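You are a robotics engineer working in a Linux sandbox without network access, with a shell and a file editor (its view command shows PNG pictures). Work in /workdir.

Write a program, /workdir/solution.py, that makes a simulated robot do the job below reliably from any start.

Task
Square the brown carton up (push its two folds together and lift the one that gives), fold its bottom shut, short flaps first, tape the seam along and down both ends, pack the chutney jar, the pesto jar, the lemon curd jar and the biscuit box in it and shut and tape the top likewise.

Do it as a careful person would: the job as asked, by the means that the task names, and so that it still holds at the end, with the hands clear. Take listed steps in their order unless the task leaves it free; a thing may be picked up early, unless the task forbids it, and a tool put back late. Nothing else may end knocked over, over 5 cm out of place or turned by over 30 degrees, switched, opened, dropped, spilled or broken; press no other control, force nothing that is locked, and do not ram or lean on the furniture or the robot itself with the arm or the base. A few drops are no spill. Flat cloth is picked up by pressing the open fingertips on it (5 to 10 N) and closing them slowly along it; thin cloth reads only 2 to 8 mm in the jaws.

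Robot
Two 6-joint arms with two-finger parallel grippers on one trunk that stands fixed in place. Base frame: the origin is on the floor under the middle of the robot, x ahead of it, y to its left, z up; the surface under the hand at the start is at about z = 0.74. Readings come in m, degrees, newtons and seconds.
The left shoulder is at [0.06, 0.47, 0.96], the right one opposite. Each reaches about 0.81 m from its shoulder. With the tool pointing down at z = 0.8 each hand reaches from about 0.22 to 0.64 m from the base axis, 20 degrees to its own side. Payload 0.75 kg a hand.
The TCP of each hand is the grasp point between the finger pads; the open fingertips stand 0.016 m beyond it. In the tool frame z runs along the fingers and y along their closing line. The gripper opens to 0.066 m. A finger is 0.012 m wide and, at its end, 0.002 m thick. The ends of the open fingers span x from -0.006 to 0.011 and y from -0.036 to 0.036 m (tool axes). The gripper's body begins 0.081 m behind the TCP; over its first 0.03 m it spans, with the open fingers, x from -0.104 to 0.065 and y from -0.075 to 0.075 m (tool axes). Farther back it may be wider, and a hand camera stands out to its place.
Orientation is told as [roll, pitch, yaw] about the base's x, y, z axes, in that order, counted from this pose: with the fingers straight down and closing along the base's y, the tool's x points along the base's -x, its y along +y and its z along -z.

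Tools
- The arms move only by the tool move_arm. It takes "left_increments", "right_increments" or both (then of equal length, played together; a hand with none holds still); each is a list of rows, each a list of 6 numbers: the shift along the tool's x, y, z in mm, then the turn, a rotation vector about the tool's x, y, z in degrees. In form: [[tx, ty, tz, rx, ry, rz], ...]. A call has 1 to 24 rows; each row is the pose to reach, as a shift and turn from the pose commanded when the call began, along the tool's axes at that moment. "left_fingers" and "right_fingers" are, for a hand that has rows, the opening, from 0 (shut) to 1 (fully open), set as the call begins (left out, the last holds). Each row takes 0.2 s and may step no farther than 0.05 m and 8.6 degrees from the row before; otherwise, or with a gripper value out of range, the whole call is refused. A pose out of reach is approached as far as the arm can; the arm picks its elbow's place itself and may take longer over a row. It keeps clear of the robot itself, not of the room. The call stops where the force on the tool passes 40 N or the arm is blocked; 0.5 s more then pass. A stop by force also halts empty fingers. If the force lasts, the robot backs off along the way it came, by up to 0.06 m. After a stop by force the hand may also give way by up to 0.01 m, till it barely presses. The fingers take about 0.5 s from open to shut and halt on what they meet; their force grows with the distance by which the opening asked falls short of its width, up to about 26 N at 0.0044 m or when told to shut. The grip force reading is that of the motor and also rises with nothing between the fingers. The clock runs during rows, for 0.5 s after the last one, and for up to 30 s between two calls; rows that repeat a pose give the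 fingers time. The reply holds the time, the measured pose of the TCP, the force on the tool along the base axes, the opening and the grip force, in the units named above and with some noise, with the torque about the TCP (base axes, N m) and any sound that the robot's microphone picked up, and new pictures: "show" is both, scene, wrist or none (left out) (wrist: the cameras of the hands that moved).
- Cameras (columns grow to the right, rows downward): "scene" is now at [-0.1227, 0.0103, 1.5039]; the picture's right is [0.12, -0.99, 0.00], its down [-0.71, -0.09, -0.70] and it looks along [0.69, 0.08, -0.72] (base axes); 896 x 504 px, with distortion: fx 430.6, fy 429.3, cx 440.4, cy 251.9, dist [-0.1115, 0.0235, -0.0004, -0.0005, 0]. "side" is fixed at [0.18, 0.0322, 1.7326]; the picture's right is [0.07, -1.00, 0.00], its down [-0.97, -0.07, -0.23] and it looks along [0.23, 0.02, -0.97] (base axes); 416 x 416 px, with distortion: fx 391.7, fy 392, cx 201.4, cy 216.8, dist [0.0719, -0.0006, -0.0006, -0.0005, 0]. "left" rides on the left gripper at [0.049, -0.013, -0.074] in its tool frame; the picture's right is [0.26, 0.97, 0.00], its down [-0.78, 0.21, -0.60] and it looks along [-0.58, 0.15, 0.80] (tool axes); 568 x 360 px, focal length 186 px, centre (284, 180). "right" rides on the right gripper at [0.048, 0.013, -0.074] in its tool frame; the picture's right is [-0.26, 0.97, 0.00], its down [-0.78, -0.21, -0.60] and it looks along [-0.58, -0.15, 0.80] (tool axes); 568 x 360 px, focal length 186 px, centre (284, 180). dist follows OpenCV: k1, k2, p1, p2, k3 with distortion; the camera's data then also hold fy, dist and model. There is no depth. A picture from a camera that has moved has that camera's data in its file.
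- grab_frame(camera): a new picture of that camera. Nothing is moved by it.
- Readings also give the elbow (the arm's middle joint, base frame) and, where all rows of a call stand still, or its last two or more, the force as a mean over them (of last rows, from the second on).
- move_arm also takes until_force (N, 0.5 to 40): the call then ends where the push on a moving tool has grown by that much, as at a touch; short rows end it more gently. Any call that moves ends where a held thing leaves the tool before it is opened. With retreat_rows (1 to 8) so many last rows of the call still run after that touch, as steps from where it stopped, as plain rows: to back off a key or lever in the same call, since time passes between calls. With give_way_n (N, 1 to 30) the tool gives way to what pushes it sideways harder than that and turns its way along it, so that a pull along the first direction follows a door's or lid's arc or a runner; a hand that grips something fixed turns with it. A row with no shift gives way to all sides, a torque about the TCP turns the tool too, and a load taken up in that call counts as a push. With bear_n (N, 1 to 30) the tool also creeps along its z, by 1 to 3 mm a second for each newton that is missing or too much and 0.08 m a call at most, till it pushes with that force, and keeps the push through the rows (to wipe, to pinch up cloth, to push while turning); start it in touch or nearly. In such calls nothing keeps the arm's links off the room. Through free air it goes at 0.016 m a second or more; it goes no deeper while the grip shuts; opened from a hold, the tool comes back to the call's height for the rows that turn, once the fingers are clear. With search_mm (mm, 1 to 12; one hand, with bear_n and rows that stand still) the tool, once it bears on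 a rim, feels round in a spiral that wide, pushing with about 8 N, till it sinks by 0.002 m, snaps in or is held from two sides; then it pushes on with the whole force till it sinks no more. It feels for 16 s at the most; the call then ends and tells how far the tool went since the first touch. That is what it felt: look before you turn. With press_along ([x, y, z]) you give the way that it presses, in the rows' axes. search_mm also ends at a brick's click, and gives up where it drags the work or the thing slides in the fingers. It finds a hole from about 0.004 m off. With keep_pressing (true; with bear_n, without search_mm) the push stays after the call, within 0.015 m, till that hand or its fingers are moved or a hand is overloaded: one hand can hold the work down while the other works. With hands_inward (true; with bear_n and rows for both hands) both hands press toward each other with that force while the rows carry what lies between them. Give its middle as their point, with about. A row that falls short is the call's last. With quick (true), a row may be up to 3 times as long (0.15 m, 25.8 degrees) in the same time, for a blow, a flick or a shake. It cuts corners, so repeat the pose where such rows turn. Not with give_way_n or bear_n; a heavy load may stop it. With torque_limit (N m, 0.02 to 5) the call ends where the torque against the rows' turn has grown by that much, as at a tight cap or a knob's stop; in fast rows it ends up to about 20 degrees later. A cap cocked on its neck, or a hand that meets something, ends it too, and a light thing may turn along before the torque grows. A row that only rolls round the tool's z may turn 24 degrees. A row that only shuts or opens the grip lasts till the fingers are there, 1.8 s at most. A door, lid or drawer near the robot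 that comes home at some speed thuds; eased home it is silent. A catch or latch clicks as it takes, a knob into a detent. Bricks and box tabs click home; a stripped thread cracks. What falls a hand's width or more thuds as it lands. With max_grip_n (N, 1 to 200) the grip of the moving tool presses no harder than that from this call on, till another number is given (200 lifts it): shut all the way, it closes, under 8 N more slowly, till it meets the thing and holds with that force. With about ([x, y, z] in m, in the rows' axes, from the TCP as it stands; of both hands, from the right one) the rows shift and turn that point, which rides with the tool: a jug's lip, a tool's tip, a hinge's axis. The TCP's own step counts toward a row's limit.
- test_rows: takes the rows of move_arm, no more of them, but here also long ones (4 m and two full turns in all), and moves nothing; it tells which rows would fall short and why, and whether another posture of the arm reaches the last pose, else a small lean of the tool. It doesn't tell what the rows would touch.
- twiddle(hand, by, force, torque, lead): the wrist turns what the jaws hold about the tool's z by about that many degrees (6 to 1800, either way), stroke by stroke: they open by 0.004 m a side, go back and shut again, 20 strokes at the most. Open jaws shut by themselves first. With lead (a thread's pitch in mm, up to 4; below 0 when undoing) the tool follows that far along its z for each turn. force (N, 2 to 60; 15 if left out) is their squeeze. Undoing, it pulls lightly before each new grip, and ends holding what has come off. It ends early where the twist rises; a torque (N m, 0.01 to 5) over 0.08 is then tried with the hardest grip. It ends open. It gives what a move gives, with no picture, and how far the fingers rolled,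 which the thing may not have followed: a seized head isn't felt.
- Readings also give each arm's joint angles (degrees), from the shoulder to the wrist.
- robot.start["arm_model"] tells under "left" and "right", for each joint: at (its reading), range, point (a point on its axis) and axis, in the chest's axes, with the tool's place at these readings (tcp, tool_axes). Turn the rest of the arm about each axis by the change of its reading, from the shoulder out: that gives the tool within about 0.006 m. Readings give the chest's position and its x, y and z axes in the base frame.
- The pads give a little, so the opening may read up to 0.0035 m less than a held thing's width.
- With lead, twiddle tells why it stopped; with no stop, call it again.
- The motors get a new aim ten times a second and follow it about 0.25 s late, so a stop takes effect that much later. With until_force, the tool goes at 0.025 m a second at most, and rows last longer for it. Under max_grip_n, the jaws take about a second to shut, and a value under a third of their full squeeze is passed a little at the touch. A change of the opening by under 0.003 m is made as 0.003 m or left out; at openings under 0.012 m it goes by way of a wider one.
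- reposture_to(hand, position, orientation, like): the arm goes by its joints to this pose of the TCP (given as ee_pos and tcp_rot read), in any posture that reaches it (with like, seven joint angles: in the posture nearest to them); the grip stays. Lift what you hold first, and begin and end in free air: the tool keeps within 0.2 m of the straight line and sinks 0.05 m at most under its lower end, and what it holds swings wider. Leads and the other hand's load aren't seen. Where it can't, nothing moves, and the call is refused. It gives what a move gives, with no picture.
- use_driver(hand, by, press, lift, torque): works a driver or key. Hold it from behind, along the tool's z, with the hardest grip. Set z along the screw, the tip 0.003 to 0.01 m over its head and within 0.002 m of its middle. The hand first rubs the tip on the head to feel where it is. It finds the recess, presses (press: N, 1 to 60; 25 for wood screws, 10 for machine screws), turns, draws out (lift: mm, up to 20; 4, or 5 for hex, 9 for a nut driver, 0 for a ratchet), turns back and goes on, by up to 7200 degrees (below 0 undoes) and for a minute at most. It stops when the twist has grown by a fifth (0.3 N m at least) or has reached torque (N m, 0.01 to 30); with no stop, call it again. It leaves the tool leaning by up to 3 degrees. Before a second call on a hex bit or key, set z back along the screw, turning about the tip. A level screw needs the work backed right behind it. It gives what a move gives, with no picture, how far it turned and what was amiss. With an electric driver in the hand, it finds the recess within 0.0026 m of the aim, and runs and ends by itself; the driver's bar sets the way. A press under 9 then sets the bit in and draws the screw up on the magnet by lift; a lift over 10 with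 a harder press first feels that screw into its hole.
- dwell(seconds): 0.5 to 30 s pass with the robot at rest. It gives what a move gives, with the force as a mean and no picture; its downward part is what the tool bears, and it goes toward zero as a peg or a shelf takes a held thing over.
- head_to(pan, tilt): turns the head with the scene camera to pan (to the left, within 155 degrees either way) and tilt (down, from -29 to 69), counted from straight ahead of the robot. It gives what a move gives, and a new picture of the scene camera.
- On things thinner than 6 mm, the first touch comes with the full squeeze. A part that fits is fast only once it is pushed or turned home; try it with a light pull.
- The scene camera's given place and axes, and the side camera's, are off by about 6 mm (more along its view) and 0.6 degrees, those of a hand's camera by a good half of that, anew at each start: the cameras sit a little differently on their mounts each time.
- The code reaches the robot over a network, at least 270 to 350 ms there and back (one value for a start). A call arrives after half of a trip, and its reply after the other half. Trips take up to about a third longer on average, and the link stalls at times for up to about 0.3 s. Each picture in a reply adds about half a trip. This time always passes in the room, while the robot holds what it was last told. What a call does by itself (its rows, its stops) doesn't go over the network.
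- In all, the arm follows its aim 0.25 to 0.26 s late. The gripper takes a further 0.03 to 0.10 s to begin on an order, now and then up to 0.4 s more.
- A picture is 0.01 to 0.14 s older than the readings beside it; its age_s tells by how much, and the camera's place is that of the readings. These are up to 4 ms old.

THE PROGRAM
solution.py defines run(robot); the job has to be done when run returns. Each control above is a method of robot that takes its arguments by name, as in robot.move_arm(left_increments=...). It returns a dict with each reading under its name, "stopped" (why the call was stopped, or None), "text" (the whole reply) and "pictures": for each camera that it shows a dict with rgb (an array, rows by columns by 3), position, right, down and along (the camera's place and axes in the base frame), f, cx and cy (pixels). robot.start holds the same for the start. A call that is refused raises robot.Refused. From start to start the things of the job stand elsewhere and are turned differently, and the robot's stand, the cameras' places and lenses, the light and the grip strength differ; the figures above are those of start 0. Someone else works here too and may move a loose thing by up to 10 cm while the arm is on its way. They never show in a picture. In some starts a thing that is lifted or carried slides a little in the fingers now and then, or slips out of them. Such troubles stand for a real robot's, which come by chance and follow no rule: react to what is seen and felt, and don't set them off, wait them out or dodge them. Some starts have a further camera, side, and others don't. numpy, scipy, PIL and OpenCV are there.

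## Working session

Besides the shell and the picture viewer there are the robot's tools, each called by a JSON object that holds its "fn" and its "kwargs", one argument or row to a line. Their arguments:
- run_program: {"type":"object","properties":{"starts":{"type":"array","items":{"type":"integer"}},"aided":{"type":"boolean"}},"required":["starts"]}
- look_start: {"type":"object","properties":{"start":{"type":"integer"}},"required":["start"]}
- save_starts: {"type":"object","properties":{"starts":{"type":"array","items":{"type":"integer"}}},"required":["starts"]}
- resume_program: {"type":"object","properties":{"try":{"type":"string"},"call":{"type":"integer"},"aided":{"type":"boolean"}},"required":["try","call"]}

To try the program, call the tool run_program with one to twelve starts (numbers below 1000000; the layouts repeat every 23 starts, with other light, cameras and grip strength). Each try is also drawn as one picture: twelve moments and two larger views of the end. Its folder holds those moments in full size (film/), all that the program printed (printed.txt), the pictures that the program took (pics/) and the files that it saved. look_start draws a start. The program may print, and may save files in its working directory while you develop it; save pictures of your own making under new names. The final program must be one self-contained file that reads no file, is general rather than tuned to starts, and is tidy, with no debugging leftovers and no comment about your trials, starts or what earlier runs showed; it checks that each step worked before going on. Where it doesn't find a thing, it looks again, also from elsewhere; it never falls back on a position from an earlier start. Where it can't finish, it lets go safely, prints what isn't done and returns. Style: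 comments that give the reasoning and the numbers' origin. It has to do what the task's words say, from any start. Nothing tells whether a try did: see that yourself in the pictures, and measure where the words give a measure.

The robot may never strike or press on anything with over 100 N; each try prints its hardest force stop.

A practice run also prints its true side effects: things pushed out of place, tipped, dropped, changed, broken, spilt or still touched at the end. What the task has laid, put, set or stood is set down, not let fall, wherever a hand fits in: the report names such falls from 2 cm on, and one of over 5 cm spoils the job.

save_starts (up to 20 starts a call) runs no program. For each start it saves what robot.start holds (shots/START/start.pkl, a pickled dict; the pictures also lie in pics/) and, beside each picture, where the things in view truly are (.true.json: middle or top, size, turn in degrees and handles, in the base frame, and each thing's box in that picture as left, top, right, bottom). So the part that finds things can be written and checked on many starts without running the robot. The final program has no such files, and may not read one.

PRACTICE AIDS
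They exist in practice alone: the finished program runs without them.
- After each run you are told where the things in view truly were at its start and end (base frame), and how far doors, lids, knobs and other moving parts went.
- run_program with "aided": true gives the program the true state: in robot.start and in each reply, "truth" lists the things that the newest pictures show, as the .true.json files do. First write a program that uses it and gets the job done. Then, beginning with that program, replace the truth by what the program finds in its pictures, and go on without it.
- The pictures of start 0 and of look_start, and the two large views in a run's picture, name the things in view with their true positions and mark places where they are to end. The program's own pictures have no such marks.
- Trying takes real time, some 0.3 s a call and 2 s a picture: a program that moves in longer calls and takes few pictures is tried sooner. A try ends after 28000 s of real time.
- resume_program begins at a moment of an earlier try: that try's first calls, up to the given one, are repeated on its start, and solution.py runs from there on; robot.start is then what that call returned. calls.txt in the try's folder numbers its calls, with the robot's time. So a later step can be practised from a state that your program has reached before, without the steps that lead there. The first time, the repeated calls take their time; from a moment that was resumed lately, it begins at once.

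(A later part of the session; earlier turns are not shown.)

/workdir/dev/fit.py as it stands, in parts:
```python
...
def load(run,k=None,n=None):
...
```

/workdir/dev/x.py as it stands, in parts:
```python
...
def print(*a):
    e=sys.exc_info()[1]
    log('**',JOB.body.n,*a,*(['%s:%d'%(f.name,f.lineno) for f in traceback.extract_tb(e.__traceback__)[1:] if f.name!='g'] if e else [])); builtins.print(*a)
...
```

```bash
cd /workdir && grep -n "\[3[12][0-9]\]\|STOPPED\|\*\*\|#3[12][0-9] " runs/135_start163/log.txt | cut -c1-220; grep -h "STOPPED\|^\*\*" runs/135_start*/log.txt | cut -c1-170; cat src/e_flaps.py src/g_turn.py
```

```text
43:#316 gun i 64 49 49 tool(1 -9 -77) seat 67.6 -8.1 gap 21.8
45:#318 lay_tape:1904 sh(98) T (371 -105 866) yaw 144 tilt 0 c88 u(90 90 90 90) | d(-0 0 -2) r(0 0 0) c-0 u(0 -5 -0 1)
46:#323 seat None dz None 16 113 113 tool(-1 1 -78) seat 66.9 -9.7
47:** 323 While shutting and taping the bottom: the tape gun does not sit in the hand as it should. seal:2020 lay_tape:1910
138:** 905 ALL DONE
** 838 ALL DONE
** 813 ALL DONE
** 432 While shutting and taping the bottom: the tape does not cover the seam and both ends. seal:2022
** 988 ALL DONE
** 905 ALL DONE
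STOPPED 123 stopped in row 1 (right hand): the force on the tool passed its limit at 46 N (the readings are from after the pop_open:1232
** 847 ALL DONE
** 576 While packing: a thing is no longer where it was. pack:2324 pack_next:2316 bring_nearer:2257 take_thing:2217
** 593 While packing: a thing is no longer where it was. pack:2324 pack_next:2316 bring_nearer:2257 take_thing:2217
** 610 While packing: a thing is no longer where it was. pack:2324 pack_next:2316 bring_nearer:2257 take_thing:2217
** 627 While packing: a thing is no longer where it was. pack:2324 pack_next:2316 bring_nearer:2257 take_thing:2217
** 644 While packing: a thing is no longer where it was. pack:2324 pack_next:2316 bring_nearer:2257 take_thing:2217
** 661 While packing: a thing is no longer where it was. pack:2324 pack_next:2316 bring_nearer:2257 take_thing:2217
** 667 NOT DONE packing
** 323 While shutting and taping the bottom: the tape gun does not sit in the hand as it should. seal:2020 lay_tape:1910
** 905 ALL DONE
** 803 ALL DONE
** 792 ALL DONE
** 825 ALL DONE
** 780 ALL DONE
** 852 ALL DONE


# ----------------------------------------------------------------------------
# Folding the upper flaps.  They spring back to half their angle, and the empty carton slides at 0.5 N, so a
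# hand always holds what is folded and takes up the other one's push.
# ----------------------------------------------------------------------------
def squared(carton):
    """The standing carton, exactly level and square."""
    along = unit(flat(carton.along))
    return carton.but(axes=np.column_stack([along, np.cross(Z, along), Z]), corner=90.0)


def on_flap(carton, side, angle, radius, clear=0.0):
    """The point `clear` off the outer face of a flap that is bent by `angle`, `radius` from its crease."""
    crease, outward = carton.crease(side)
    return crease + turn(np.cross(outward, Z), angle) @ (Z * radius + outward * clear)


def against(carton, side, angle):
    """The direction that folds this flap further."""
    return on_flap(carton, side, angle, 0, -1) - carton.crease(side)[0]


def nip(carton, side, angle, back, tilt, offset):
    """The hand that pinches a flap, leaning by `tilt` in its plane toward `back`, where its camera is."""
    flap = on_flap(carton, side, angle, 1) - carton.crease(side)[0]
    s, c = np.sin(np.radians(tilt)), np.cos(np.radians(tilt))
    return tips_at(on_flap(carton, side, angle, 0.034) + back * offset, tool_axes(-flap * c - back * s, back * c - flap * s))


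def backed(pose, by):
    return pose[0] - pose[1][:, 2] * by, pose[1]


def check_unmoved(job, doubt):
    """With the hands poised over it, see that nobody has moved the carton while they were on their way."""
    before = job.carton
    if np.linalg.norm(job.locate(doubt).crease(NEAR)[0] - before.crease(NEAR)[0]) > 0.008:
        raise Failed("the carton has been moved")


def take_flaps(job, holds):
    """Pinch flaps with {arm: function that gives its pose on a carton}.  Returns the carton as last seen."""
    body = job.body
    for _ in range(3):
        for arm, hold in holds.items():
            body.travel({arm: backed(hold(job.carton), 0.07)}, fingers={arm: 0.8})
        carton = job.locate(STANDING)
        body.place({arm: backed(hold(carton), 0.05) for arm, hold in holds.items()})
        body.move({arm: hold(carton) for arm, hold in holds.items()}, step=0.015)
        body.grip(dict.fromkeys(holds, 0))
        if all(map(holds_card, holds)):
            return carton
        leave_flaps(body, *holds)
    raise Failed("the hands do not get hold of the flaps")


def leave_flaps(body, *arms):
    body.grip(dict.fromkeys(arms, 0.7))
    body.move({arm: backed(arm.goal, 0.06) for arm in arms})


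def loosen(job, side):
    """Bend a bottom flap in a pinch: a short one in, the right one out, away from the left hand.

    A crease that has never been bent takes 7 N, and such a push would shear the open tube or slide it away.
    """
    body, right = job.body, job.body.right

    def hold(carton, angle=None):
        lean = (carton.along, -12, -0.02) if side == RIGHT else (np.cross(Z, carton.wall(NEAR)[1]), 15, -0.015)
        return nip(carton, side, carton.upper[side] if angle is None else angle, *lean)

    if job.carton.lower.min() < 45 and job.carton.upper[side] < 30:
        carton = take_flaps(job, {right: hold})
        angles = (-10, -20, -31, -42, -28, -15) if side == RIGHT else (10, 20, 31, 42, 33, 25)
        body.move({right: [hold(carton, angle) for angle in angles]}, step=0.01, swing=4)
        leave_flaps(body, right)
        job.carton.upper[side] = angles[-1] * 0.7
        job.locate(STANDING)


def on_short_flaps(body, carton, angle, reach):
    """Each hand's pose and its way to push: the left one's shut tips, which lead, on the near flap, and one of
    the right one's open fingers on the far flap, in the end `reach` from its crease.
    """
    lead = np.clip(1.2 * angle, angle, 92)
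    near = on_flap(carton, NEAR, lead, np.interp(lead, (-42, -15, 30), (0.07, 0.06, 0.05)), 0.005)
    far = on_flap(carton, FAR, angle, np.interp(angle, (-42, -15, 45, 60), (0.066, 0.058, 0.058, reach)))
    poses = {body.left: tips_at(near, leaning(-carton.along, np.interp(lead, (-25, 30, 60, 90), (65, 40, 40, 50)))),
             body.right: tips_at(far + carton.axes @ vec(0.0345, 0.018, 0.002), tool_axes(-Z, carton.side))}
    return poses, {body.left: against(carton, NEAR, lead), body.right: against(carton, FAR, angle)}


def push_short_flaps(body, carton, angle, reach):
    """Push both short flaps from `angle` on.  Tells whether they lie level.

    In a tube that is not quite square their corners wedge against the long flaps.  That would square the
    tube, did the push not pin it to the table: so wherever the push passes some 15 N, the hands let up.
    """
    jams = 0
    while jams < 4:
        poses, ways = on_short_flaps(body, carton, angle, reach)
        body.move(poses, push={arm: way * 4 for arm, way in ways.items()}, step=0.01)
        if any(arm.lag @ way > 0.013 for arm, way in ways.items()):
            body.move({arm: (arm.pose[0] - way * 0.002, arm.goal[1]) for arm, way in ways.items()},
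                      push=dict.fromkeys(ways, 0 * Z), step=0.015)
            angle, jams = min(angle + 3, 88), jams + 1
        elif angle < 88:
            angle = min(angle + (18 if angle < 30 else 10), 88)
        else:
            return True
    return False


def fold_short_flaps(job):
    """Push the short flaps in against each other, which squares the tube, and leave the right hand holding both.

    Their edges end up 50 mm apart, and its open fingers span 70: it has to be within 5 mm of the middle,
    and 10 mm or more right of the seam, to leave the left flap room.
    """
    body = job.body
    left, right = body.arms
    carton, reach = squared(job.locate(STANDING)), 0.066
    angle = min(*carton.upper[:2], 45) - 14
    poses = on_short_flaps(body, carton, angle, reach)[0]
    for arm in (right, left):
        body.travel({arm: (poses[arm][0] + Z * 0.05, poses[arm][1])}, fingers={arm: arm is right})
    check_unmoved(job, STANDING)
    for tolerance in (0.004, 0.004, 0.005, 0.006, 0.006):
        body.place(on_short_flaps(body, carton, angle, reach)[0], step=0.015)
        if push_short_flaps(body, carton, angle + 18, reach):
            carton = squared(job.locate(HELD, guess=carton.but(upper=(100, 90, *carton.upper[2:]))))
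            miss = (carton.mouth - right.tips) @ carton.along
            if max(abs(miss), 0.014 + (carton.mouth - right.tips) @ carton.side) < tolerance:
                break
            way_back, sprung, reach = (72, 56, 40), (52, 48), np.clip(reach + miss / 2, 0.06, 0.07)
        else:
            way_back, sprung = (56, 35, 14), (30, 35)
        # The fingers do not slide on the flaps but drag the carton, so they have to let go to be set anew.
        stages = [on_short_flaps(body, carton, stage, reach)[0] for stage in way_back]
        body.move({arm: [poses[arm] for poses in stages] for arm in body.arms}, push=dict.fromkeys(body.arms, 0 * Z), step=0.012)
        carton, angle = squared(job.locate(HELD, guess=carton.but(upper=(*sprung, *carton.upper[2:])))), way_back[-1]
    else:
        raise Failed("the short flaps do not come to rest under the right hand")
    a = carton.along
    body.move({left: [left.shifted(Z * 0.03 + a * 0.02), left.shifted(Z * 0.11 + a * 0.08)]}, push={left: 0 * Z})
    body.move({right: right.shifted(-Z * 0.003)}, push={right: -Z * 5})
    body.move({left: left.shifted(Y * 0.12 + Z * 0.04)})
    body.travel({left: PARKED})
    job.carton.upper[:2] = 90


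def push_flap(job, arm, side, hand, stages):
    """Fold a long flap through stages of angle and force.  The fingertips' lag tells when it jams."""
    for angle, force in stages:
        way = against(job.carton, side, angle)
        job.body.move({arm: hand(angle)}, push={arm: way * force}, step=0.01)
        if arm.lag @ way > 0.022:
            raise Failed("a long flap jams")
        job.carton.upper[side] = np.clip(angle, job.carton.upper[side], 90)


def check_shut(job, arm):
    """Fingertips that press on shut flaps are 7 mm over the short flaps' creases, and up to 8 more as they lean."""
    if not 0 < arm.tips[2] - job.carton.mouth[2] < 0.019:
        raise Failed("a long flap does not lie flat")


def fold_left_flap(job):
    """Half shut, the left flap keeps the short ones down, and the right hand can leave from under it.

    That has to wait till the flap all but meets its fingers: on a steeper one the push would slide the carton away.
    """
    body = job.body
    left, right = body.arms
    carton = squared(job.locate(HELD))
    a, s = carton.along, carton.side

    def hand(angle):
        lean = np.clip(142 - angle, 50, 78)  # low, to pass under the right hand; turned, to reach farther
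        return tips_at(on_flap(carton, LEFT, angle, np.interp(angle, (-48, -20), (0.07, 0.063)), 0.004),
                       tool_axes(leaning(turn(Z, 16) @ s, lean)[:, 2], a))

    first = min(carton.upper[LEFT], -8) - 22
    point, axes = hand(first)
    body.travel({left: (point + Z * 0.05 - s * 0.03, axes)}, fingers={left: 0})
    body.place({left: hand(first)})
    last = np.interp((right.tips - carton.mouth) @ s, (0.005, 0.016), (52, 64))
    push_flap(job, left, LEFT, hand, ((-20, 3), (-5, 3), (5, 3), (15, 3), (25, 3), (35, 3), (45, 4), (last - 6, 4), (last, 4)))
    if (job.locate(HELD).centre - carton.centre) @ s > 0.012:
        raise Failed("the left flap jams, and the carton slides")
    # Pressed harder sideways than down, the carton would shoot away as the right hand lets go.
    body.move({left: left.shifted(-s * np.clip(left.lag @ (s + Z) - 0.002, 0, 0.008))})
    body.move({right: right.shifted(Z * 0.1 + s * 0.02)}, push={right: 0 * Z})
    push_flap(job, left, LEFT, hand, ((75, 4), (90, 4), (97, 6)))  # from 10 N on, shut fingertips pierce the card
    check_shut(job, left)


def fold_right_flap(job):
    body, right = job.body, job.body.right
    body.move({right: right.shifted(job.carton.side * 0.08 + Z * 0.02)})
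    loosen(job, RIGHT)
    carton = squared(job.locate(HELD))
    a, s = carton.along, carton.side

    def hand(angle):
        axes = turn(s, -12) @ turn(a, -np.interp(angle, (-45, -15, 12), (55, 48, 30))) @ tool_axes(-Z, a)
        return tips_at(on_flap(carton, RIGHT, angle, np.interp(angle, (-45, -15), (0.07, 0.06)), 0.004) - a * 0.03, axes)

    first = min(carton.upper[RIGHT], 0) - 16
    point, axes = hand(first)
    body.travel({right: (point + Z * 0.05, axes)}, fingers={right: 0})
    body.place({right: hand(first)}, step=0.015)
    push_flap(job, right, RIGHT, hand, [(angle, 4) for angle in range(-15, 46, 15) if angle > first + 5])
    if (carton.centre - job.locate(HELD).centre) @ s > 0.015:
        job.carton.upper[RIGHT] = 0
        raise Failed("the right flap jams, and the carton slides")
    push_flap(job, right, RIGHT, hand, ((60, 4), (75, 4), (90, 4), (94, 6)))
    check_shut(job, right)


def is_shut(carton):
    """Left alone, long flaps that no tape holds spring up to 55 degrees at the most."""
    return carton.upper[2:].min() > 75


def hold_seam(job):
    """The left hand lets its flap spring up and comes down on it again, open, astride the seam's near end."""
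    body = job.body
    left, right = body.arms
    carton = squared(job.locate(HELD))
    a, s = carton.along, carton.side

    def hand(angle, radius, roll=12):
        axes = turn(a, roll) @ leaning(-a, 35)  # rolled, so that the left finger comes down first
        return tips_at(on_flap(carton, LEFT, angle, radius, 0.005) + a * 0.062 + axes[:, 1] * np.sign(axes[:, 1] @ s) * 0.034, axes)

    if left.push.any():
        body.move({left: [left.shifted(Z * 0.03 - s * 0.005), left.shifted(Z * 0.07 - s * 0.04)]}, push={left: 0 * Z}, step=0.012)
        body.move({left: left.shifted(Z * 0.03 + a * 0.04)}, fingers={left: 1})
    point, axes = hand(25, 0.055)
    body.travel({left: (point + Z * 0.03, axes)}, fingers={left: 1})
    body.place({left: hand(28, 0.055)}, step=0.015)
    body.move({left: [hand(50, 0.052), hand(70, 0.048), hand(88, 0.044)]}, push={left: -Z * 3}, step=0.01)
    body.move({left: hand(96, 0.042, 0)}, push={left: -Z * 9}, step=0.01)
    if right.push.any():
        body.move({right: right.shifted(Z * 0.1 + s * 0.05)}, push={right: 0 * Z})
        body.move({right: right.shifted(Z * 0.05 + s * 0.05)}, fingers={right: 1})
    check_shut(job, left)
    if not is_shut(job.locate(HELD, guess=job.carton.but(upper=90))):
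        raise Failed("the long flaps do not lie flat")


def fold_flaps(job):
    """Shut the upper end.  Long flaps that have been folded before keep the short ones down by themselves."""
    if job.carton.upper[2:].max() < 44:
        for side in (FAR, NEAR):
            loosen(job, side)
        fold_short_flaps(job)
    if not is_shut(job.carton):
        fold_left_flap(job)
        fold_right_flap(job)
    hold_seam(job)


# ----------------------------------------------------------------------------
# Turning the carton upright and opening its top for the hand.
# ----------------------------------------------------------------------------
def turn_over(job):
    """Squeeze the long walls and turn the carton half round between the hands.

    The right hand's open fingertips stand square on their wall and grip it; the left one's shut, slanting tips
    slide on theirs and are only the pivot.
    """
    body = job.body
    left, right = body.arms
    level, lifted = TABLE + 0.103, TABLE + 0.172  # by its centre of gravity; high enough for its corners to swing
    landed = TABLE + FLAP + HEIGHT + BOARD - (level - TABLE)

    def hands(place, yaw, roll, height, gap=0.0):
        # The right hand begins and ends rolled by 45 degrees, and its wrist is raised a little, or it would
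        # meet the table.  The left one leans far enough to clear the carton, but keeps its camera above the jars.
        a, s = heading(yaw), heading(yaw + 90)
        middle, half = flat(place) + Z * height, WIDTH / 2 + BOARD + gap
        back = turn(s, -45 - roll) @ a
        return {right: tips_at(middle + s * half, tool_axes(-s - back * back[2] * 0.17, back)),
                left: tips_at(middle - s * half, leaning(s, np.interp(height, (level, lifted), (44, 58))))}

    def squeeze(yaw, force):
        return {left: heading(yaw + 90) * force, right: heading(yaw + 90) * -force}

    if job.carton.lower.min() > 45:
        return
    for _ in range(3):
        start = job.locate(TAPED).centre, max(bearing(job.carton.along) % 360, 160)  # the squeeze turns it so far
        body.travel(hands(*start, 0, 0.97, 0.05), fingers={left: 0, right: 1})
        body.place(hands(*start, 0, level, 0.02))
        if np.linalg.norm(job.locate(TAPED).centre - start[0]) < 0.006:
            break
        body.move(hands(*start, 0, 0.97, 0.05))
    body.move(hands(*start, 0, level), step=0.006)
    body.move({}, push=squeeze(start[1], 7), rest=2)
    job.aloft = body.arms
    body.move(hands(*start, 0, level + 0.028), step=0.01)
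    end = job.free_place(0.38, -0.07, heading(170), 0.08, 0.02), 170
    body.move(hands(*end, 0, lifted), push=squeeze(end[1], 7), step=0.01, swing=4)
    for roll in (45, 90, 135, 180):
        body.move(hands(*end, roll, lifted), step=0.01)
        job.carton = standing(end[0], heading(end[1]), shut=True) if roll > 45 else job.carton.but(centre=end[0] + Z * job.carton.centre[2])
    body.move(hands(*end, 180, landed + 0.02), step=0.01, swing=4)
    body.move(hands(*end, 180, landed), step=0.006)
    job.aloft = ()
    body.move(hands(*end, 180, landed + 0.002, 0.02), push=squeeze(end[1], 0), step=0.008)
    body.move(hands(*end, 180, 0.97, 0.05))
    body.travel({left: PARKED, right: PARKED})
    job.locate(STANDING)


def long_hold(arm, carton, angle=None):
    side, tilt, offset = (LEFT, 10, 0.025) if arm.name == "left" else (RIGHT, -15, -0.01)
    return nip(carton, side, carton.upper[side] if angle is None else angle, carton.along, tilt, offset)


def short_hold(arm, carton, angle=None):
    side, back, tilt, offset = (NEAR, -carton.side, 10, 0) if arm.name == "left" else (FAR, carton.side, 19, 0.01)
    return nip(carton, side, carton.upper[side] if angle is None else angle, back, tilt, offset)


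def take_both(job, hold):
    return take_flaps(job, {arm: functools.partial(hold, arm) for arm in job.body.arms[::-1]})


def bend_both(job, hold, stages):
    """Take the two pinched flaps through stages of (carton, the flaps' angle), and let them go."""
    body = job.body
    job.aloft = body.arms
    body.move({arm: [hold(arm, *stage) for stage in stages] for arm in body.arms}, step=0.01, swing=4)
    job.aloft = ()
    leave_flaps(body, *body.arms)
    body.move({arm: arm.shifted(Z * 0.03) for arm in body.arms})
    body.travel(dict.fromkeys(body.arms, PARKED))


def for_packing(job):
    """The carton as it is to stand for packing: where it has to be farther ahead, it is farther left too, in reach."""
    ahead = max(0, job.edge + 0.06 - 0.34)
    return standing(job.free_place(0.34, -0.055 + ahead, PACKING, 0.06, 0.015), PACKING, shut=True)


def spread_flaps(job):
    """Carry the carton by its long flaps to where it is packed, and bend all four flaps out by 55 degrees.

    They come back to about 27, which lets the hand in.  Opposite flaps are bent together, or the carton would rise.
    """
    goal, raised = for_packing(job), changes(height=0.008)
    carton = take_both(job, long_hold)
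    bend_both(job, long_hold, [(carton.changed(raised), -10), (goal.changed(raised), -15), (goal, -35), (goal, -56), (goal, -28)])
    job.locate(STANDING, guess=goal.but(upper=(*carton.upper[:2], -26, -26)))
    carton = take_both(job, short_hold)
    bend_both(job, short_hold, [(carton, angle) for angle in (-15, -30, -42, -54, -40, -28)])
    if job.locate(STANDING, guess=carton.but(upper=-26)).upper.max() > -15:
        raise Failed("the top flaps do not stay spread")


def draw_to(job, goal):
    """Slide the upright carton by its spread long flaps till it stands like `goal`."""
    for _ in range(4):
        if astray(job.carton, goal) < 0.025:
            return
        carton = take_both(job, long_hold)
        bend_both(job, long_hold, [(carton, -22), (goal, -22)])
        job.locate(STANDING, guess=goal.but(upper=carton.upper))
    raise Failed("the carton does not follow the hands")
```

```bash
cd /workdir && python3 - <<'E'
import glob,json,numpy as np,os
for s in range(23):
    fs=glob.glob('shots/%d/**/*scene*.true.json'%s,recursive=True)
    if not fs: print(s,'none'); continue
    T=json.load(open(fs[0])); T=T if isinstance(T,list) else T.get('things',T)
    it={t['name']:np.array(t['centre']) for t in T if any(k in t['name'] for k in('jar','biscuit'))}
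    o=sorted(it,key=lambda n:np.linalg.norm(it[n]-(.06,.47,.96)))
    print(s,[ (n.split()[0],int(1000*np.linalg.norm(it[n]-(.06,.47,.96)))) for n in o])
E
```

```text
0 [('biscuit', 492), ('lemon', 560), ('pesto', 633), ('chutney', 706)]
1 [('chutney', 559), ('pesto', 603), ('lemon', 654), ('biscuit', 711)]
2 [('chutney', 491), ('pesto', 533), ('lemon', 583), ('biscuit', 640)]
3 [('biscuit', 455), ('lemon', 522), ('pesto', 595), ('chutney', 669)]
4 [('biscuit', 421), ('lemon', 473), ('pesto', 533), ('chutney', 597)]
5 [('biscuit', 477), ('lemon', 525), ('pesto', 581), ('chutney', 643)]
6 [('chutney', 524), ('pesto', 587), ('lemon', 653), ('biscuit', 723)]
7 [('chutney', 555), ('pesto', 608), ('lemon', 667), ('biscuit', 731)]
8 [('chutney', 468), ('pesto', 512), ('lemon', 564), ('biscuit', 624)]
9 [('chutney', 523), ('pesto', 571), ('lemon', 626), ('biscuit', 686)]
10 [('chutney', 559), ('pesto', 609), ('lemon', 664), ('biscuit', 725)]
11 [('biscuit', 444), ('lemon', 513), ('pesto', 586), ('chutney', 662)]
12 [('biscuit', 457), ('lemon', 513), ('pesto', 577), ('chutney', 643)]
13 [('biscuit', 484), ('lemon', 521), ('pesto', 568), ('chutney', 621)]
14 [('chutney', 459), ('pesto', 521), ('lemon', 587), ('biscuit', 658)]
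15 [('chutney', 507), ('pesto', 566), ('lemon', 629), ('biscuit', 697)]
16 [('biscuit', 519), ('lemon', 581), ('pesto', 647), ('chutney', 716)]
17 [('chutney', 450), ('pesto', 517), ('lemon', 588), ('biscuit', 661)]
18 [('biscuit', 483), ('lemon', 554), ('pesto', 628), ('chutney', 703)]
19 [('biscuit', 489), ('lemon', 558), ('pesto', 632), ('chutney', 707)]
20 [('biscuit', 487), ('lemon', 526), ('pesto', 575), ('chutney', 632)]
21 [('biscuit', 430), ('lemon', 488), ('pesto', 554), ('chutney', 623)]
22 [('chutney', 514), ('pesto', 568), ('lemon', 627), ('biscuit', 691)]
```

```bash
cd /workdir && cat src/b_vision.py
```

```text
# ----------------------------------------------------------------------------
# The carton: a parallelogram of four walls with a flap at either end of each.
# ----------------------------------------------------------------------------
TABLE = 0.74
LENGTH, WIDTH, HEIGHT, FLAP, BOARD = 0.2, 0.15, 0.101, 0.074, 0.0035
NEAR, FAR, RIGHT, LEFT = range(4)  # the sides of the standing carton, as the robot sees them
SLOT = 0.003  # a flap is this much shorter than its wall at either end


class Carton:
    """`axes` are the long walls' direction, the one across them and the tube's axis.

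    `corner` is the angle between the walls, 90 being square.  `upper` and `lower` hold the flaps'
    angles, by side: 0 in line with the wall, 90 shut.
    """

    def __init__(self, centre, axes, corner=90.0, upper=0.0, lower=0.0):
        self.centre, self.axes, self.corner = centre, axes, corner
        self.upper, self.lower = np.ones(4) * upper, np.ones(4) * lower
        self.along, self.side, self.up = axes.T

    def changed(self, by):
        """by: as changes() gives it.  A change of the corner leaves the left wall where it is."""
        axes, corner = spin(by[3:6]) @ self.axes, self.corner + by[6]
        centre = self.centre + by[:3] + axes @ (heading(corner) - heading(self.corner)) * WIDTH / 2
        return Carton(centre, axes, corner, self.upper + by[7:11], self.lower + by[11:])

    def but(self, **parts):
        return Carton(**{name: getattr(self, name) for name in ("centre", "axes", "corner", "upper", "lower")} | parts)

    def carried(self, start, end):
        """The carton after the hand that holds it has gone from the pose `start` to the pose `end`."""
        change = end[1] @ start[1].T
        return self.but(centre=end[0] + change @ (self.centre - start[0]), axes=change @ self.axes)

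    @property
    def mouth(self):
        """The middle between the upper short flaps' creases."""
        return self.centre + self.up * (HEIGHT / 2 - BOARD)

    @property
    def lid(self):
        """The middle of the shut upper flaps' outer face."""
        return self.centre + self.up * (HEIGHT + BOARD) / 2

    def wall(self, side):
        """Middle of the board, outward direction and half the length of a wall."""
        short = self.axes @ heading(self.corner)
        offset, outward, half = ((self.along * LENGTH / 2, np.cross(short, self.up), WIDTH / 2) if side < RIGHT
                                 else (short * WIDTH / 2, self.side, LENGTH / 2))
        sign = -1 if side % 2 else 1
        return self.centre + (offset + outward * BOARD / 2) * sign, outward * sign, half

    def crease(self, side, end=1):
        """Middle of a flap's crease and the direction out of the box.  Short flaps fold one board lower."""
        middle, outward, _ = self.wall(side)
        return middle + self.up * end * (HEIGHT / 2 - BOARD * (side < RIGHT)), outward

    def boards(self):
        """Middles, axes (length, height, thickness) and half sizes of the twelve boards."""
        middles, axes, halves = [], [], []
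        for side in range(4):
            middle, outward, half = self.wall(side)
            length = np.cross(self.up, outward)
            middles.append(middle)
            axes.append([length, self.up, outward])
            halves.append([half, HEIGHT / 2 - BOARD * (side < RIGHT), BOARD / 2])
            for end, angle in ((1, self.upper[side]), (-1, self.lower[side])):
                s, c = np.sin(np.radians(angle)), np.cos(np.radians(angle))
                flap = self.up * end * c - outward * s
                middles.append(middle + self.up * end * halves[side * 3][1] + flap * (FLAP / 2 + 0.001))
                axes.append([length, flap, outward * c + self.up * end * s])
                halves.append([half - SLOT, FLAP / 2, BOARD / 2])
        return np.array(middles), np.array(axes), np.array(halves)


def lying(origin, across, corner=2.0):
    """The carton on its left wall, whose middle is over `origin`; at 2 degrees it is flat, as it comes."""
    axes = np.column_stack([across, Z, np.cross(across, Z)])
    return Carton(flat(origin) + Z * (TABLE + BOARD) + axes @ heading(corner) * WIDTH / 2, axes, corner)


def standing(place, along, shut=False):
    """The square carton on the edges of its lower flaps, or on its shut bottom."""
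    height = TABLE + HEIGHT / 2 + (BOARD / 2 if shut else FLAP + 0.001)
    return Carton(flat(place) + Z * height, np.column_stack([along, np.cross(Z, along), Z]), lower=90.0 * shut)


def changes(shift=0.0, height=0.0, tilt=0.0, yaw=0.0, corner=0.0, upper=0.0, lower=0.0):
    """A carton's 15 freedoms (m and degrees), as a change or as how far each is in doubt."""
    return np.r_[np.ones(2) * shift, height, tilt, tilt, yaw, corner, np.ones(4) * upper, np.ones(4) * lower]


def board_points(boards, which, local):
    middles, axes, halves = boards
    return middles[which] + np.einsum("nij,ni->nj", axes[which], local * halves[which])


def first_hit(boards, eye, rays):
    """In lengths of each ray, where it first meets a board; infinite if nowhere."""
    middles, axes, halves = boards
    start = np.einsum("bij,bj->bi", axes, eye - middles)
    slope = np.einsum("bij,nj->nbi", axes, rays) + 1e-12
    ends = (-halves - start) / slope, (halves - start) / slope
    enter, leave = np.minimum(*ends).max(2), np.maximum(*ends).min(2)
    return np.where((enter < leave) & (enter > 0), enter, np.inf).min(1)


# ----------------------------------------------------------------------------
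# Pictures.
# ----------------------------------------------------------------------------
class View:
    """One picture, with its camera's pose: `axes` has the picture's right, down and along as columns."""

    def __init__(self, picture, camera, arm=None):
        self.camera, self.arm, self.joints = camera, arm, arm and arm.told_joints
        rgb = cv2.GaussianBlur(np.asarray(picture["rgb"], np.float32), (0, 0), 0.7)
        # Table and walls are nearly white: scaled to a grey of 180, they take out cast and exposure.
        blue = rgb[..., 2]
        pale = rgb[(blue > max(0.65 * np.percentile(blue, 95), 70)) & (rgb[..., 0] < 1.9 * blue)]
        gain = 180 / (np.median(pale, 0) if len(pale) > 3000 else np.float32((185, 172, 152)))
        self.rgb, self.glare = rgb * gain, min(225, 245 * gain[1])  # green above `glare` is too bright to have a colour
        self.focus = vec(picture["f"], picture.get("fy", picture["f"]))
        self.middle = vec(picture["cx"], picture["cy"]) - 0.5
        self.lens = vec(*picture.get("dist", [0] * 5))
        axes = np.column_stack([picture["right"], picture["down"], picture["along"]])
        self.told = self.pose = vec(*picture["position"]), Rotation.from_matrix(axes).as_matrix()

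    def corrected(self, errors):
        """The camera's pose, given the shift and turn of its mount and then its arm's joint offsets."""
        eye, axes = self.arm.corrected(self.told, self.joints, errors[6:]) if self.arm else self.told
        return eye + axes @ errors[:3], axes @ spin(errors[3:6])

    def project(self, points, pose=None):
        eye, axes = pose or self.pose
        local = (np.atleast_2d(points) - eye) @ axes
        x, y = np.clip(local[:, :2] / np.maximum(local[:, 2:], 1e-3), -2, 2).T
        k1, k2, p1, p2, k3 = self.lens
        r = x * x + y * y
        radial = 1 + r * (k1 + r * (k2 + r * k3))
        return np.column_stack([x * radial + 2 * p1 * x * y + p2 * (r + 2 * x * x),
                                y * radial + 2 * p2 * x * y + p1 * (r + 2 * y * y)]) * self.focus + self.middle

    def rays(self, pixels):
        plain = (np.reshape(pixels, (-1, 1, 2)) - self.middle) / self.focus
        plain = cv2.undistortPoints(plain, np.eye(3), self.lens).reshape(-1, 2)
        return np.column_stack([plain, np.ones(len(plain))]) @ self.pose[1].T

    def at_height(self, pixels, z):
        eye, rays = self.pose[0], self.rays(pixels)
        return eye + rays * (z - eye[2]) / rays[:, 2:]

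    def sample(self, image, pixels):
        """Values of `image` at an array of pixels; not a number outside the picture."""
        maps = np.asarray(pixels, np.float32)
        return cv2.remap(image, maps[..., 0], maps[..., 1], cv2.INTER_LINEAR, borderValue=(np.nan,) * 3)

    def strip(self, start, along, across, length):
        """Logarithms of the colours on a flat strip 140 mm wide, at 1 mm a pixel."""
        rows, columns = np.mgrid[0:round(length * 1000), -70:71][..., None] / 1000
        points = start + rows * along + columns * across
        return np.log(np.nan_to_num(self.sample(self.rgb, self.project(points.reshape(-1, 3)).reshape(len(rows), -1, 2))) + 6)

    def outline(self, boards):
        """Points of the boards' edges that lie against the background, and the outward way in the picture."""
        middles, axes, halves = boards
        which, local, tangent, outward = [], [], [], []
        for board in range(len(middles)):
            for run, across in ((0, 1), (1, 0)):
                count = int(halves[board, run] / 0.003)
                for sign in (1, -1):
                    points = np.zeros((count, 3))
                    points[:, run], points[:, across] = (np.arange(count) + 0.5) / count * 2 - 1, sign
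                    which += [board] * count
                    local.append(points)
                    tangent += [axes[board, run]] * count
                    outward += [axes[board, across] * sign] * count
        which, local, tangent, outward = np.array(which), np.vstack(local), np.array(tangent), np.array(outward)
        eye = self.pose[0]
        away = np.cross(tangent, board_points(boards, which, local) - eye)
        away *= (np.sign((away * outward).sum(1)) / np.linalg.norm(away, axis=1))[:, None]
        local[:, 2] = np.sign((away * axes[which, 2]).sum(1))  # of a board's two faces, the one that shows outermost
        points = board_points(boards, which, local)
        pixels = self.project(points)
        run = self.project(points + tangent * 0.001) - pixels
        normals = run[:, ::-1] * (1, -1) / (np.linalg.norm(run, axis=1, keepdims=True) + 1e-9)
        normals *= np.sign(((self.project(points + away * 0.001) - pixels) * normals).sum(1))[:, None]
        depth = (points - eye) @ self.pose[1][:, 2]
        keep = (depth > 0.03) & (pixels > 3).all(1) & (pixels < np.array(self.rgb.shape[1::-1]) - 4).all(1)
        for beyond in (0.5, 2.5, 5):
            rays = points + away * (depth * beyond / self.focus[0])[:, None] - eye
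            keep[keep] = np.isinf(first_hit(boards, eye, rays[keep]))
        return which[keep], local[keep], pixels[keep], normals[keep]

    def edges(self, pixels, normals, reach):
        """How far along its normal each point is from a step from brown to paler, how clear that is, and
        whether something black is at the point.

        The step is sought in the blue channel, in which card and table differ most.  It needs brown on
        its inner side, which leaves out the black robot.
        """
        if not len(pixels):
            return np.zeros(0), np.zeros(0), np.zeros(0, bool)
        steps = np.arange(-reach - 6, reach + 7)
        lines = pixels[:, None] + normals[:, None] * steps[:, None]
        aside = normals[:, None, ::-1] * (1, -1)
        red, _, blue = np.moveaxis(sum(self.sample(self.rgb, lines + aside * k) for k in (-1, 0, 1)) / 3, 2, 0)
        tint = np.log((red + 6) / (blue + 6))

        def shifted(values, by):
            return values[:, 6 + by:values.shape[1] - 6 + by]

        rise = shifted(blue, 1) - shifted(blue, -1)
        brown = np.fmax.reduce([shifted(tint, k) for k in (-2, -3, -4, -6)])
        paler = np.clip((brown - shifted(tint, 3) - 0.12) / 0.15, 0, 1) * (brown > 0.25)
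        clear = np.nan_to_num(np.clip(rise / (shifted(blue, 2) + 10) / 0.25, 0, 1) * paler)
        rise = np.nan_to_num(rise)
        peak = (rise >= np.roll(rise, 1, 1)) & (rise > np.roll(rise, -1, 1))
        peak[:, [0, -1]] = False
        best = np.argmax(clear * peak * np.exp(-(steps[6:-6] / reach) ** 2), 1)
        rows = np.arange(len(best))
        before, here, after = (rise[rows, np.clip(best + k, 0, 2 * reach)] for k in (-1, 0, 1))
        fine = np.clip((before - after) / (2 * (before - 2 * here + after) - 1e-6), -0.5, 0.5)
        black = (red < 75) & (tint < 0.25)
        return best - reach + fine, (clear * peak)[rows, best], black[:, reach + 2:reach + 11].any(1)

    def brown(self):
        """1 where the picture has the colour of card, -1 where not, 0 where the black robot may hide it."""
        red, green, blue = np.moveaxis(np.log(self.rgb + 6), 2, 0)
        tint = red - blue
        card = (tint > 0.27) & (tint < 0.9) & (red - green > 0.28 * tint) & (red - green < 0.6 * tint)
        return np.where(card, 1, np.where(self.rgb.max(2) < 75, 0, -1)).astype(np.float32)

    def silhouette(self, boards):
        mask = np.zeros(self.rgb.shape[:2], np.uint8)
        corners = np.array(list(itertools.product((-1, 1), repeat=3)))
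        for board in range(len(boards[0])):
            pixels = self.project(board_points(boards, np.full(8, board), corners))
            cv2.fillConvexPoly(mask, cv2.convexHull(np.round(pixels).astype(np.int32)), 1)
        return mask

    def search(self, carton, span, swing):
        """The carton, moved by up to `span` pixels and `swing` degrees, where it covers the most brown."""
        brown, found = np.pad(self.brown(), span, constant_values=-1), []
        for yaw in np.arange(-swing, swing + 1, 5):
            guess = carton.changed(changes(yaw=yaw))
            for reach in (span, 8):  # the second round takes out what perspective has changed
                mask = self.silhouette(guess.boards())
                x, y, w, h = cv2.boundingRect(mask)
                window = brown[y + span - reach:y + span + reach + h, x + span - reach:x + span + reach + w]
                cover = cv2.matchTemplate(window, mask[y:y + h, x:x + w].astype(np.float32), cv2.TM_CCORR)
                _, score, _, best = cv2.minMaxLoc(cover)
                there = self.at_height(self.project(guess.centre) + best - reach, guess.centre[2])[0]
                guess = guess.changed(changes(shift=(there - guess.centre)[:2]))
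            found.append((score, guess))
        return max(found, key=lambda entry: entry[0])[1]


class Eyes:
    """The cameras, with what is known of their errors."""

    # Doubt in a mount (m, degrees; twice as much along the view) and in the joints' readings, as the robot's
    # description gives it, and what calibration leaves over in a single picture.
    SCENE_DOUBT = vec(0.006, 0.006, 0.01, 0.6, 0.6, 0.6, 0, 0, 0, 0, 0, 0)
    HAND_DOUBT = vec(0.003, 0.003, 0.006, 0.35, 0.35, 0.35, 1.0, 0.5, 0.5, 2.5, 1.5, 2.5)
    SLACK = np.repeat((0.001, 0.2, 0), (3, 3, 6))

    def __init__(self, body):
        self.body = body
        self.errors = {camera: np.zeros(12) for camera in ("scene", "left", "right")}

    def look(self, camera="scene"):
        picture = self.body.call("grab_frame", camera=camera)["pictures"][camera]
        view = View(picture, camera, getattr(self.body, camera, None))
        view.pose = view.corrected(self.errors[camera])
        return view

    def fit(self, carton, doubt, views, reaches=(14, 10, 7, 5, 4, 3), learn=False):
        """Bring the carton's outline onto the edges in the pictures; with `learn`, the cameras' errors too.

        Returns the carton and, for each picture, the share of its unhidden outline that lies on an edge.
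        """
        cameras = list(self.errors)
        scale = np.concatenate([doubt, self.SCENE_DOUBT * learn, *[self.HAND_DOUBT * learn] * 2,
                                *(self.SLACK * (1 if view.arm else 0.3) for view in views)])
        state = np.zeros(len(scale))  # in units of the doubt, so that its own weight is 1
        for reach in reaches:
            now = state * scale
            boards = carton.changed(now[:15]).boards()
            nudged = {i: carton.changed(now[:15] + np.eye(15)[i] * doubt * 0.01).boards() for i in np.flatnonzero(doubt)}
            slopes, misses, weights, shares = [], [], [], []
            for index, view in enumerate(views):
                own, slack = 15 + 12 * cameras.index(view.camera), 51 + 12 * index
                errors = self.errors[view.camera] + now[own:own + 12] + now[slack:slack + 12]
                view.pose = view.corrected(errors)
                which, local, pixels, normals = view.outline(boards)
                points = board_points(boards, which, local)
                slope = np.zeros((len(points), len(scale)))
                for i, other in nudged.items():
                    slope[:, i] = ((view.project(board_points(other, which, local)) - pixels) * normals).sum(1) * 100
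                for first, i in itertools.product((own, slack), range(12)):
                    if scale[first + i]:
                        pose = view.corrected(errors + np.eye(12)[i] * scale[first + i] * 0.01)
                        slope[:, first + i] = ((view.project(points, pose) - pixels) * normals).sum(1) * 100
                miss, clear, hidden = view.edges(pixels, normals, reach)
                slopes.append(slope), misses.append(miss), weights.append(clear)
                shares.append(((clear > 0.3) & (abs(miss) < 1.5)).sum() / ((clear > 0.3) | ~hidden).sum().clip(30))
            slope, miss, clear = map(np.concatenate, (slopes, misses, weights))
            step = np.zeros(len(scale))
            for noise in reach / vec(1, 2, 4, 6):  # edges that disagree with the rest count less and less
                weighted = slope.T * clear / (noise ** 2 + (miss - slope @ step) ** 2) / 4
                step = np.linalg.solve(weighted @ slope + np.eye(len(scale)), weighted @ miss - state)
            state += step
        for index, camera in enumerate(cameras):
            self.errors[camera] = self.errors[camera] + (state * scale)[15 + 12 * index:27 + 12 * index]
        return carton.changed((state * scale)[:15]), np.array(shares)
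```

```bash
cd /workdir && grep -H "STOPPED" runs/1[0-3]*_start*/log.txt | grep -v "force on the tool" | sed 's/runs\///; s/\/log.txt//' | cut -c1-60,100-220 | head -50; echo
```

```text
103_start31:STOPPED 346 stopped in row 5 (right hand): the hpose is now the measured one return_gun:1664
117_start5:STOPPED 114 stopped in row 3 (right hand): the are); the commanded pose is now the  pop_open:1205
117_start5:STOPPED 162 stopped in row 3 (right hand): the are); the commanded pose is now the  pop_open:1205
117_start5:STOPPED 210 stopped in row 3 (right hand): the are); the commanded pose is now the  pop_open:1205
117_start5:STOPPED 257 stopped in row 3 (right hand): the are); the commanded pose is now the  pop_open:1205
117_start5:STOPPED 304 stopped in row 3 (right hand): the are); the commanded pose is now the  pop_open:1205
117_start5:STOPPED 351 stopped in row 3 (right hand): the are); the commanded pose is now the  pop_open:1205
122_start78:STOPPED 317 stopped in row 8 (right hand): the hpose is now the measured one swing_gun:1734
122_start78:STOPPED 505 stopped in row 9 (right hand): the hpose is now the measured one swing_gun:1734
123_start57:STOPPED 335 stopped in row 7 (right hand): the hpose is now the measured one swing_gun:1736
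124_start122:STOPPED 316 stopped in row 8 (right hand): the  pose is now the measured one take_gun:1722
124_start122:STOPPED 453 stopped in row 19 (right hand): thed pose is now the measured one take_gun:1722
124_start122:STOPPED 549 stopped in row 4 (right hand): the now the measured one lay_tape:1854
124_start124:STOPPED 737 stopped in row 9 (right hand): the  pose is now the measured one take_gun:1722
125_start122:STOPPED 326 stopped in row 9 (right hand): the  pose is now the measured one take_gun:1727
127_start135:STOPPED 575 stopped in row 5 (left hand): the hpose is now the measured one put_in:2177
127_start154:STOPPED 399 stopped in row 6 (right hand): the  pose is now the measured one swing_gun:1745
127_start157:STOPPED 458 stopped in row 3 (right hand): the  pose is now the measured one lay_tape:1820
127_start31:STOPPED 278 stopped in row 6 (right hand): the hpose is now the measured one swing_gun:1745
127_start57:STOPPED 760 stopped in row 8 (right hand): the hpose is now the measured one take_gun:1727
127_start78:STOPPED 597 stopped in row 6 (left hand): the heose is now the measured one put_in:2177
131_start57:STOPPED 357 stopped in row 11 (right hand): the  pose is now the measured one take_gun:1759
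```

```bash
cd /workdir && for r in 127_start135 127_start78; do grep -A12 "STOPPED.*put_in" runs/$r/log.txt | cut -c1-250; done; ./TR 127_start135 572 580; ./TR 127_start78 594 602; grep -H "\*\*.*packing" runs/1[0-3]*/log.txt | cut -c1-170 | grep -v 135_start162
```

```text
STOPPED 575 stopped in row 5 (left hand): the held thing left the tool; the commanded pose is now the measured one put_in:2177
** 575 While packing: stopped in row 5 (left hand): the held thing left the tool. pack:2215 pack_next:2209 put_in:2177 move:294 send:320
== let_go call 575 t 1012
== pack' call 585 t 1026
#601 put_in:2180 sh(97) T (343 -54 792) yaw 158 tilt 0 c93 u(-22 -22 -25 -25) | d(-2 1 -2) r(-0 1 0) c-1 u(0 -1 -1 -0)
#631 put_in:2180 sh(96) T (343 -54 792) yaw 158 tilt 0 c93 u(-22 -22 -25 -25) | d(-1 1 -3) r(-0 1 0) c-1 u(1 -2 -1 -0)
#661 put_in:2180 sh(98) T (343 -54 792) yaw 158 tilt 0 c93 u(-22 -22 -25 -25) | d(-1 1 -3) r(-0 1 0) c-1 u(1 -2 -1 -0)
#677 seal:1900 sh(98) T (343 -54 792) yaw 158 tilt 0 c93 u(-22 -22 -25 -25) | d(-1 1 -3) r(-0 1 0) c-0 u(1 -2 -1 -0)
#680 take_flaps:1462 sh(97) T (343 -54 792) yaw 158 tilt 0 c93 u(-22 -22 -25 -25) | d(-1 1 -3) r(-1 1 0) c-0 u(1 -2 -1 -0)
#692 draw_to:2023 sh(96) T (340 -119 792) yaw 147 tilt 0 c93 u(-22 -22 -21 -22) | d(-2 1 -0) r(-0 0 0) c-1 u(0 -1 0 -0)
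== fold_flaps' call 692 t 1220
== fold_short_flaps' call 692 t 1220
#693 fold_short_flaps:1534 sh(97) T (340 -119 792) yaw 147 tilt 0 c93 u(-22 -22 -21 -22) | d(-2 1 -1) r(-0 0 0) c-0 u(-0 -1 0 -0)
STOPPED 597 stopped in row 6 (left hand): the held thing left the tool; the commanded pose is now the measured one put_in:2177
** 597 While packing: stopped in row 6 (left hand): the held thing left the tool. pack:2215 pack_next:2209 put_in:2177 move:294 send:320
== let_go' call 597 t 1061
== pack'' call 607 t 1076
#623 put_in:2180 sh(85) T (364 -61 792) yaw 158 tilt 0 c93 u(-22 -22 -23 -22) | d(3 -4 -4) r(-1 0 0) c-1 u(1 0 -1 -2)
#636 seal:1900 sh(91) T (364 -61 792) yaw 158 tilt 0 c93 u(-22 -22 -23 -22) | d(3 -4 -5) r(-1 0 -0) c-0 u(1 0 -1 -1)
#639 take_flaps:1462 sh(92) T (364 -61 792) yaw 158 tilt 0 c93 u(-22 -22 -23 -22) | d(3 -4 -5) r(-1 0 -0) c-0 u(1 0 -1 -1)
#651 draw_to:2023 sh(88) T (354 -117 792) yaw 147 tilt 0 c93 u(-22 -22 -22 -22) | d(2 -3 -1) r(-0 0 0) c-0 u(0 2 1 -1)
== fold_flaps' call 651 t 1156
== fold_short_flaps' call 651 t 1156
#652 fold_short_flaps:1534 sh(88) T (354 -117 792) yaw 147 tilt 0 c93 u(-22 -22 -22 -22) | d(2 -3 -1) r(-0 0 0) c-0 u(0 2 0 -1)
#655 check_unmoved:1452 sh(88) T (354 -117 792) yaw 147 tilt 0 c93 u(-22 -22 -22 -22) | d(3 -3 -2) r(-0 0 0) c0 u(0 2 -0 -0)
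#668 fold_short_flaps:1543 sh(89) T (355 -117 792) yaw 147 tilt 0 c93 u(105 91 -22 -22) | d(1 -2 -1) r(0 0 -0) c0 u(-5 -2 0 1)

572 take_thing:2112 l(448 175 795) lag(-0 -1 0) F(0 -1 2)
573 take_thing:2113 l(448 175 794) lag(0 -1 1) F(0 0 -1)
574 take_thing:2113 l(448 175 795) lag(-0 -1 0) F(-0 0 1) g50.8
575 put_in:2177 l(438 181 857) lag(-14 11 38) F(0 2 -1)
576 stand:2127 l(440 180 858) lag(-1 1 -1) F(0 -0 -3)
577 stand:2127 l(440 180 859) lag(-2 1 -2) F(3 -1 -4)
578 stand:2129 l(435 182 925) lag(-2 2 -9) F(1 -0 -4)
579 let_go:2241 l(435 182 926) lag(-2 2 -9) F(1 -1 -3) r(298 -272 1068) lag(0 0 -1) F(2 1 -1) g46.2
580 let_go:2244 l(425 187 1013) lag(-1 1 -9) F(1 -2 -4)

594 take_thing:2112 l(508 111 785) lag(-0 -0 1) F(2 -0 3)
595 take_thing:2113 l(507 112 785) lag(0 -1 1) F(-2 4 -1)
596 take_thing:2113 l(508 112 786) lag(-1 -1 -0) F(-7 6 -2) g43.2
597 put_in:2177 l(493 123 860) lag(-9 7 26) F(-3 2 -0) g19.6
598 stand:2127 l(496 123 864) lag(-2 0 -4) F(2 -0 -4)
599 stand:2127 l(496 121 865) lag(-3 1 -6) F(8 -6 -2)
600 stand:2129 l(497 121 935) lag(-3 1 -16) F(-0 1 -3)
601 let_go:2241 l(497 121 936) lag(-2 1 -16) F(2 -3 -2) r(299 -269 1067) lag(-0 -0 -1) F(1 1 -2) g45.6
602 let_go:2244 l(496 123 1017) lag(-1 -0 -13) F(3 -2 -2)
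runs/111_start47/log.txt:** 511 While packing: a thing is no longer where it was. pack:2096 pack_next:2087 take_thing:1998
runs/111_start47/log.txt:** 526 While packing: a thing is no longer where it was. pack:2096 pack_next:2087 take_thing:1998
runs/111_start47/log.txt:** 541 While packing: a thing is no longer where it was. pack:2096 pack_next:2087 take_thing:1998
runs/111_start47/log.txt:** 556 While packing: a thing is no longer where it was. pack:2096 pack_next:2087 take_thing:1998
runs/111_start47/log.txt:** 560 NOT DONE packing
runs/111_start52/log.txt:** 502 While packing: a thing is no longer where it was. pack:2096 pack_next:2087 take_thing:1998
runs/111_start53/log.txt:** 504 While packing: a thing is no longer where it was. pack:2096 pack_next:2087 take_thing:1998
runs/117_start47/log.txt:** 551 While packing: stopped in row 1 (left hand): the force on the tool passed its limit at 40 N. pack:2124 pack_next:2119 put_in:2101 grip:339
runs/122_start10/log.txt:** 631 While packing: not all things to pack are to be seen. pack:2192 pack_next:2179
runs/122_start10/log.txt:** 649 While packing: not all things to pack are to be seen. pack:2192 pack_next:2179
runs/122_start10/log.txt:** 668 While packing: not all things to pack are to be seen. pack:2192 pack_next:2179
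runs/122_start10/log.txt:** 687 While packing: not all things to pack are to be seen. pack:2192 pack_next:2179
runs/122_start10/log.txt:** 693 NOT DONE packing
runs/122_start52/log.txt:** 558 While packing: the left hand has no proper hold of what it is to pack. pack:2192 pack_next:2185 take_thing:2094 check_hold:2100
runs/123_start52/log.txt:** 530 While packing: a thing is no longer where it was. pack:2194 pack_next:2184 take_thing:2089
runs/123_start57/log.txt:** 656 While packing: a thing is no longer where it was. pack:2194 pack_next:2184 take_thing:2089
runs/123_start57/log.txt:** 791 While packing: a thing is no longer where it was. pack:2194 pack_next:2184 take_thing:2089
runs/123_start57/log.txt:** 810 While packing: not all things to pack are to be seen. pack:2194 pack_next:2181
runs/123_start57/log.txt:** 829 While packing: not all things to pack are to be seen. pack:2194 pack_next:2181
runs/123_start57/log.txt:** 835 NOT DONE packing
runs/124_start115/log.txt:** 535 While packing: stopped in row 3 (left hand): the force on the tool passed its limit at 40 N. pack:2202 pack_next:2194 bring_nearer:2143 m
runs/124_start124/log.txt:** 486 While packing: the left hand has no proper hold of what it is to pack. pack:2202 pack_next:2196 put_in:2171 check_hold:2110
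runs/127_start135/log.txt:** 575 While packing: stopped in row 5 (left hand): the held thing left the tool. pack:2215 pack_next:2209 put_in:2177 move:294 send:320
runs/127_start78/log.txt:** 561 While packing: a thing is no longer where it was. pack:2215 pack_next:2207 bring_nearer:2148 take_thing:2108
runs/127_start78/log.txt:** 597 While packing: stopped in row 6 (left hand): the held thing left the tool. pack:2215 pack_next:2209 put_in:2177 move:294 send:320
```

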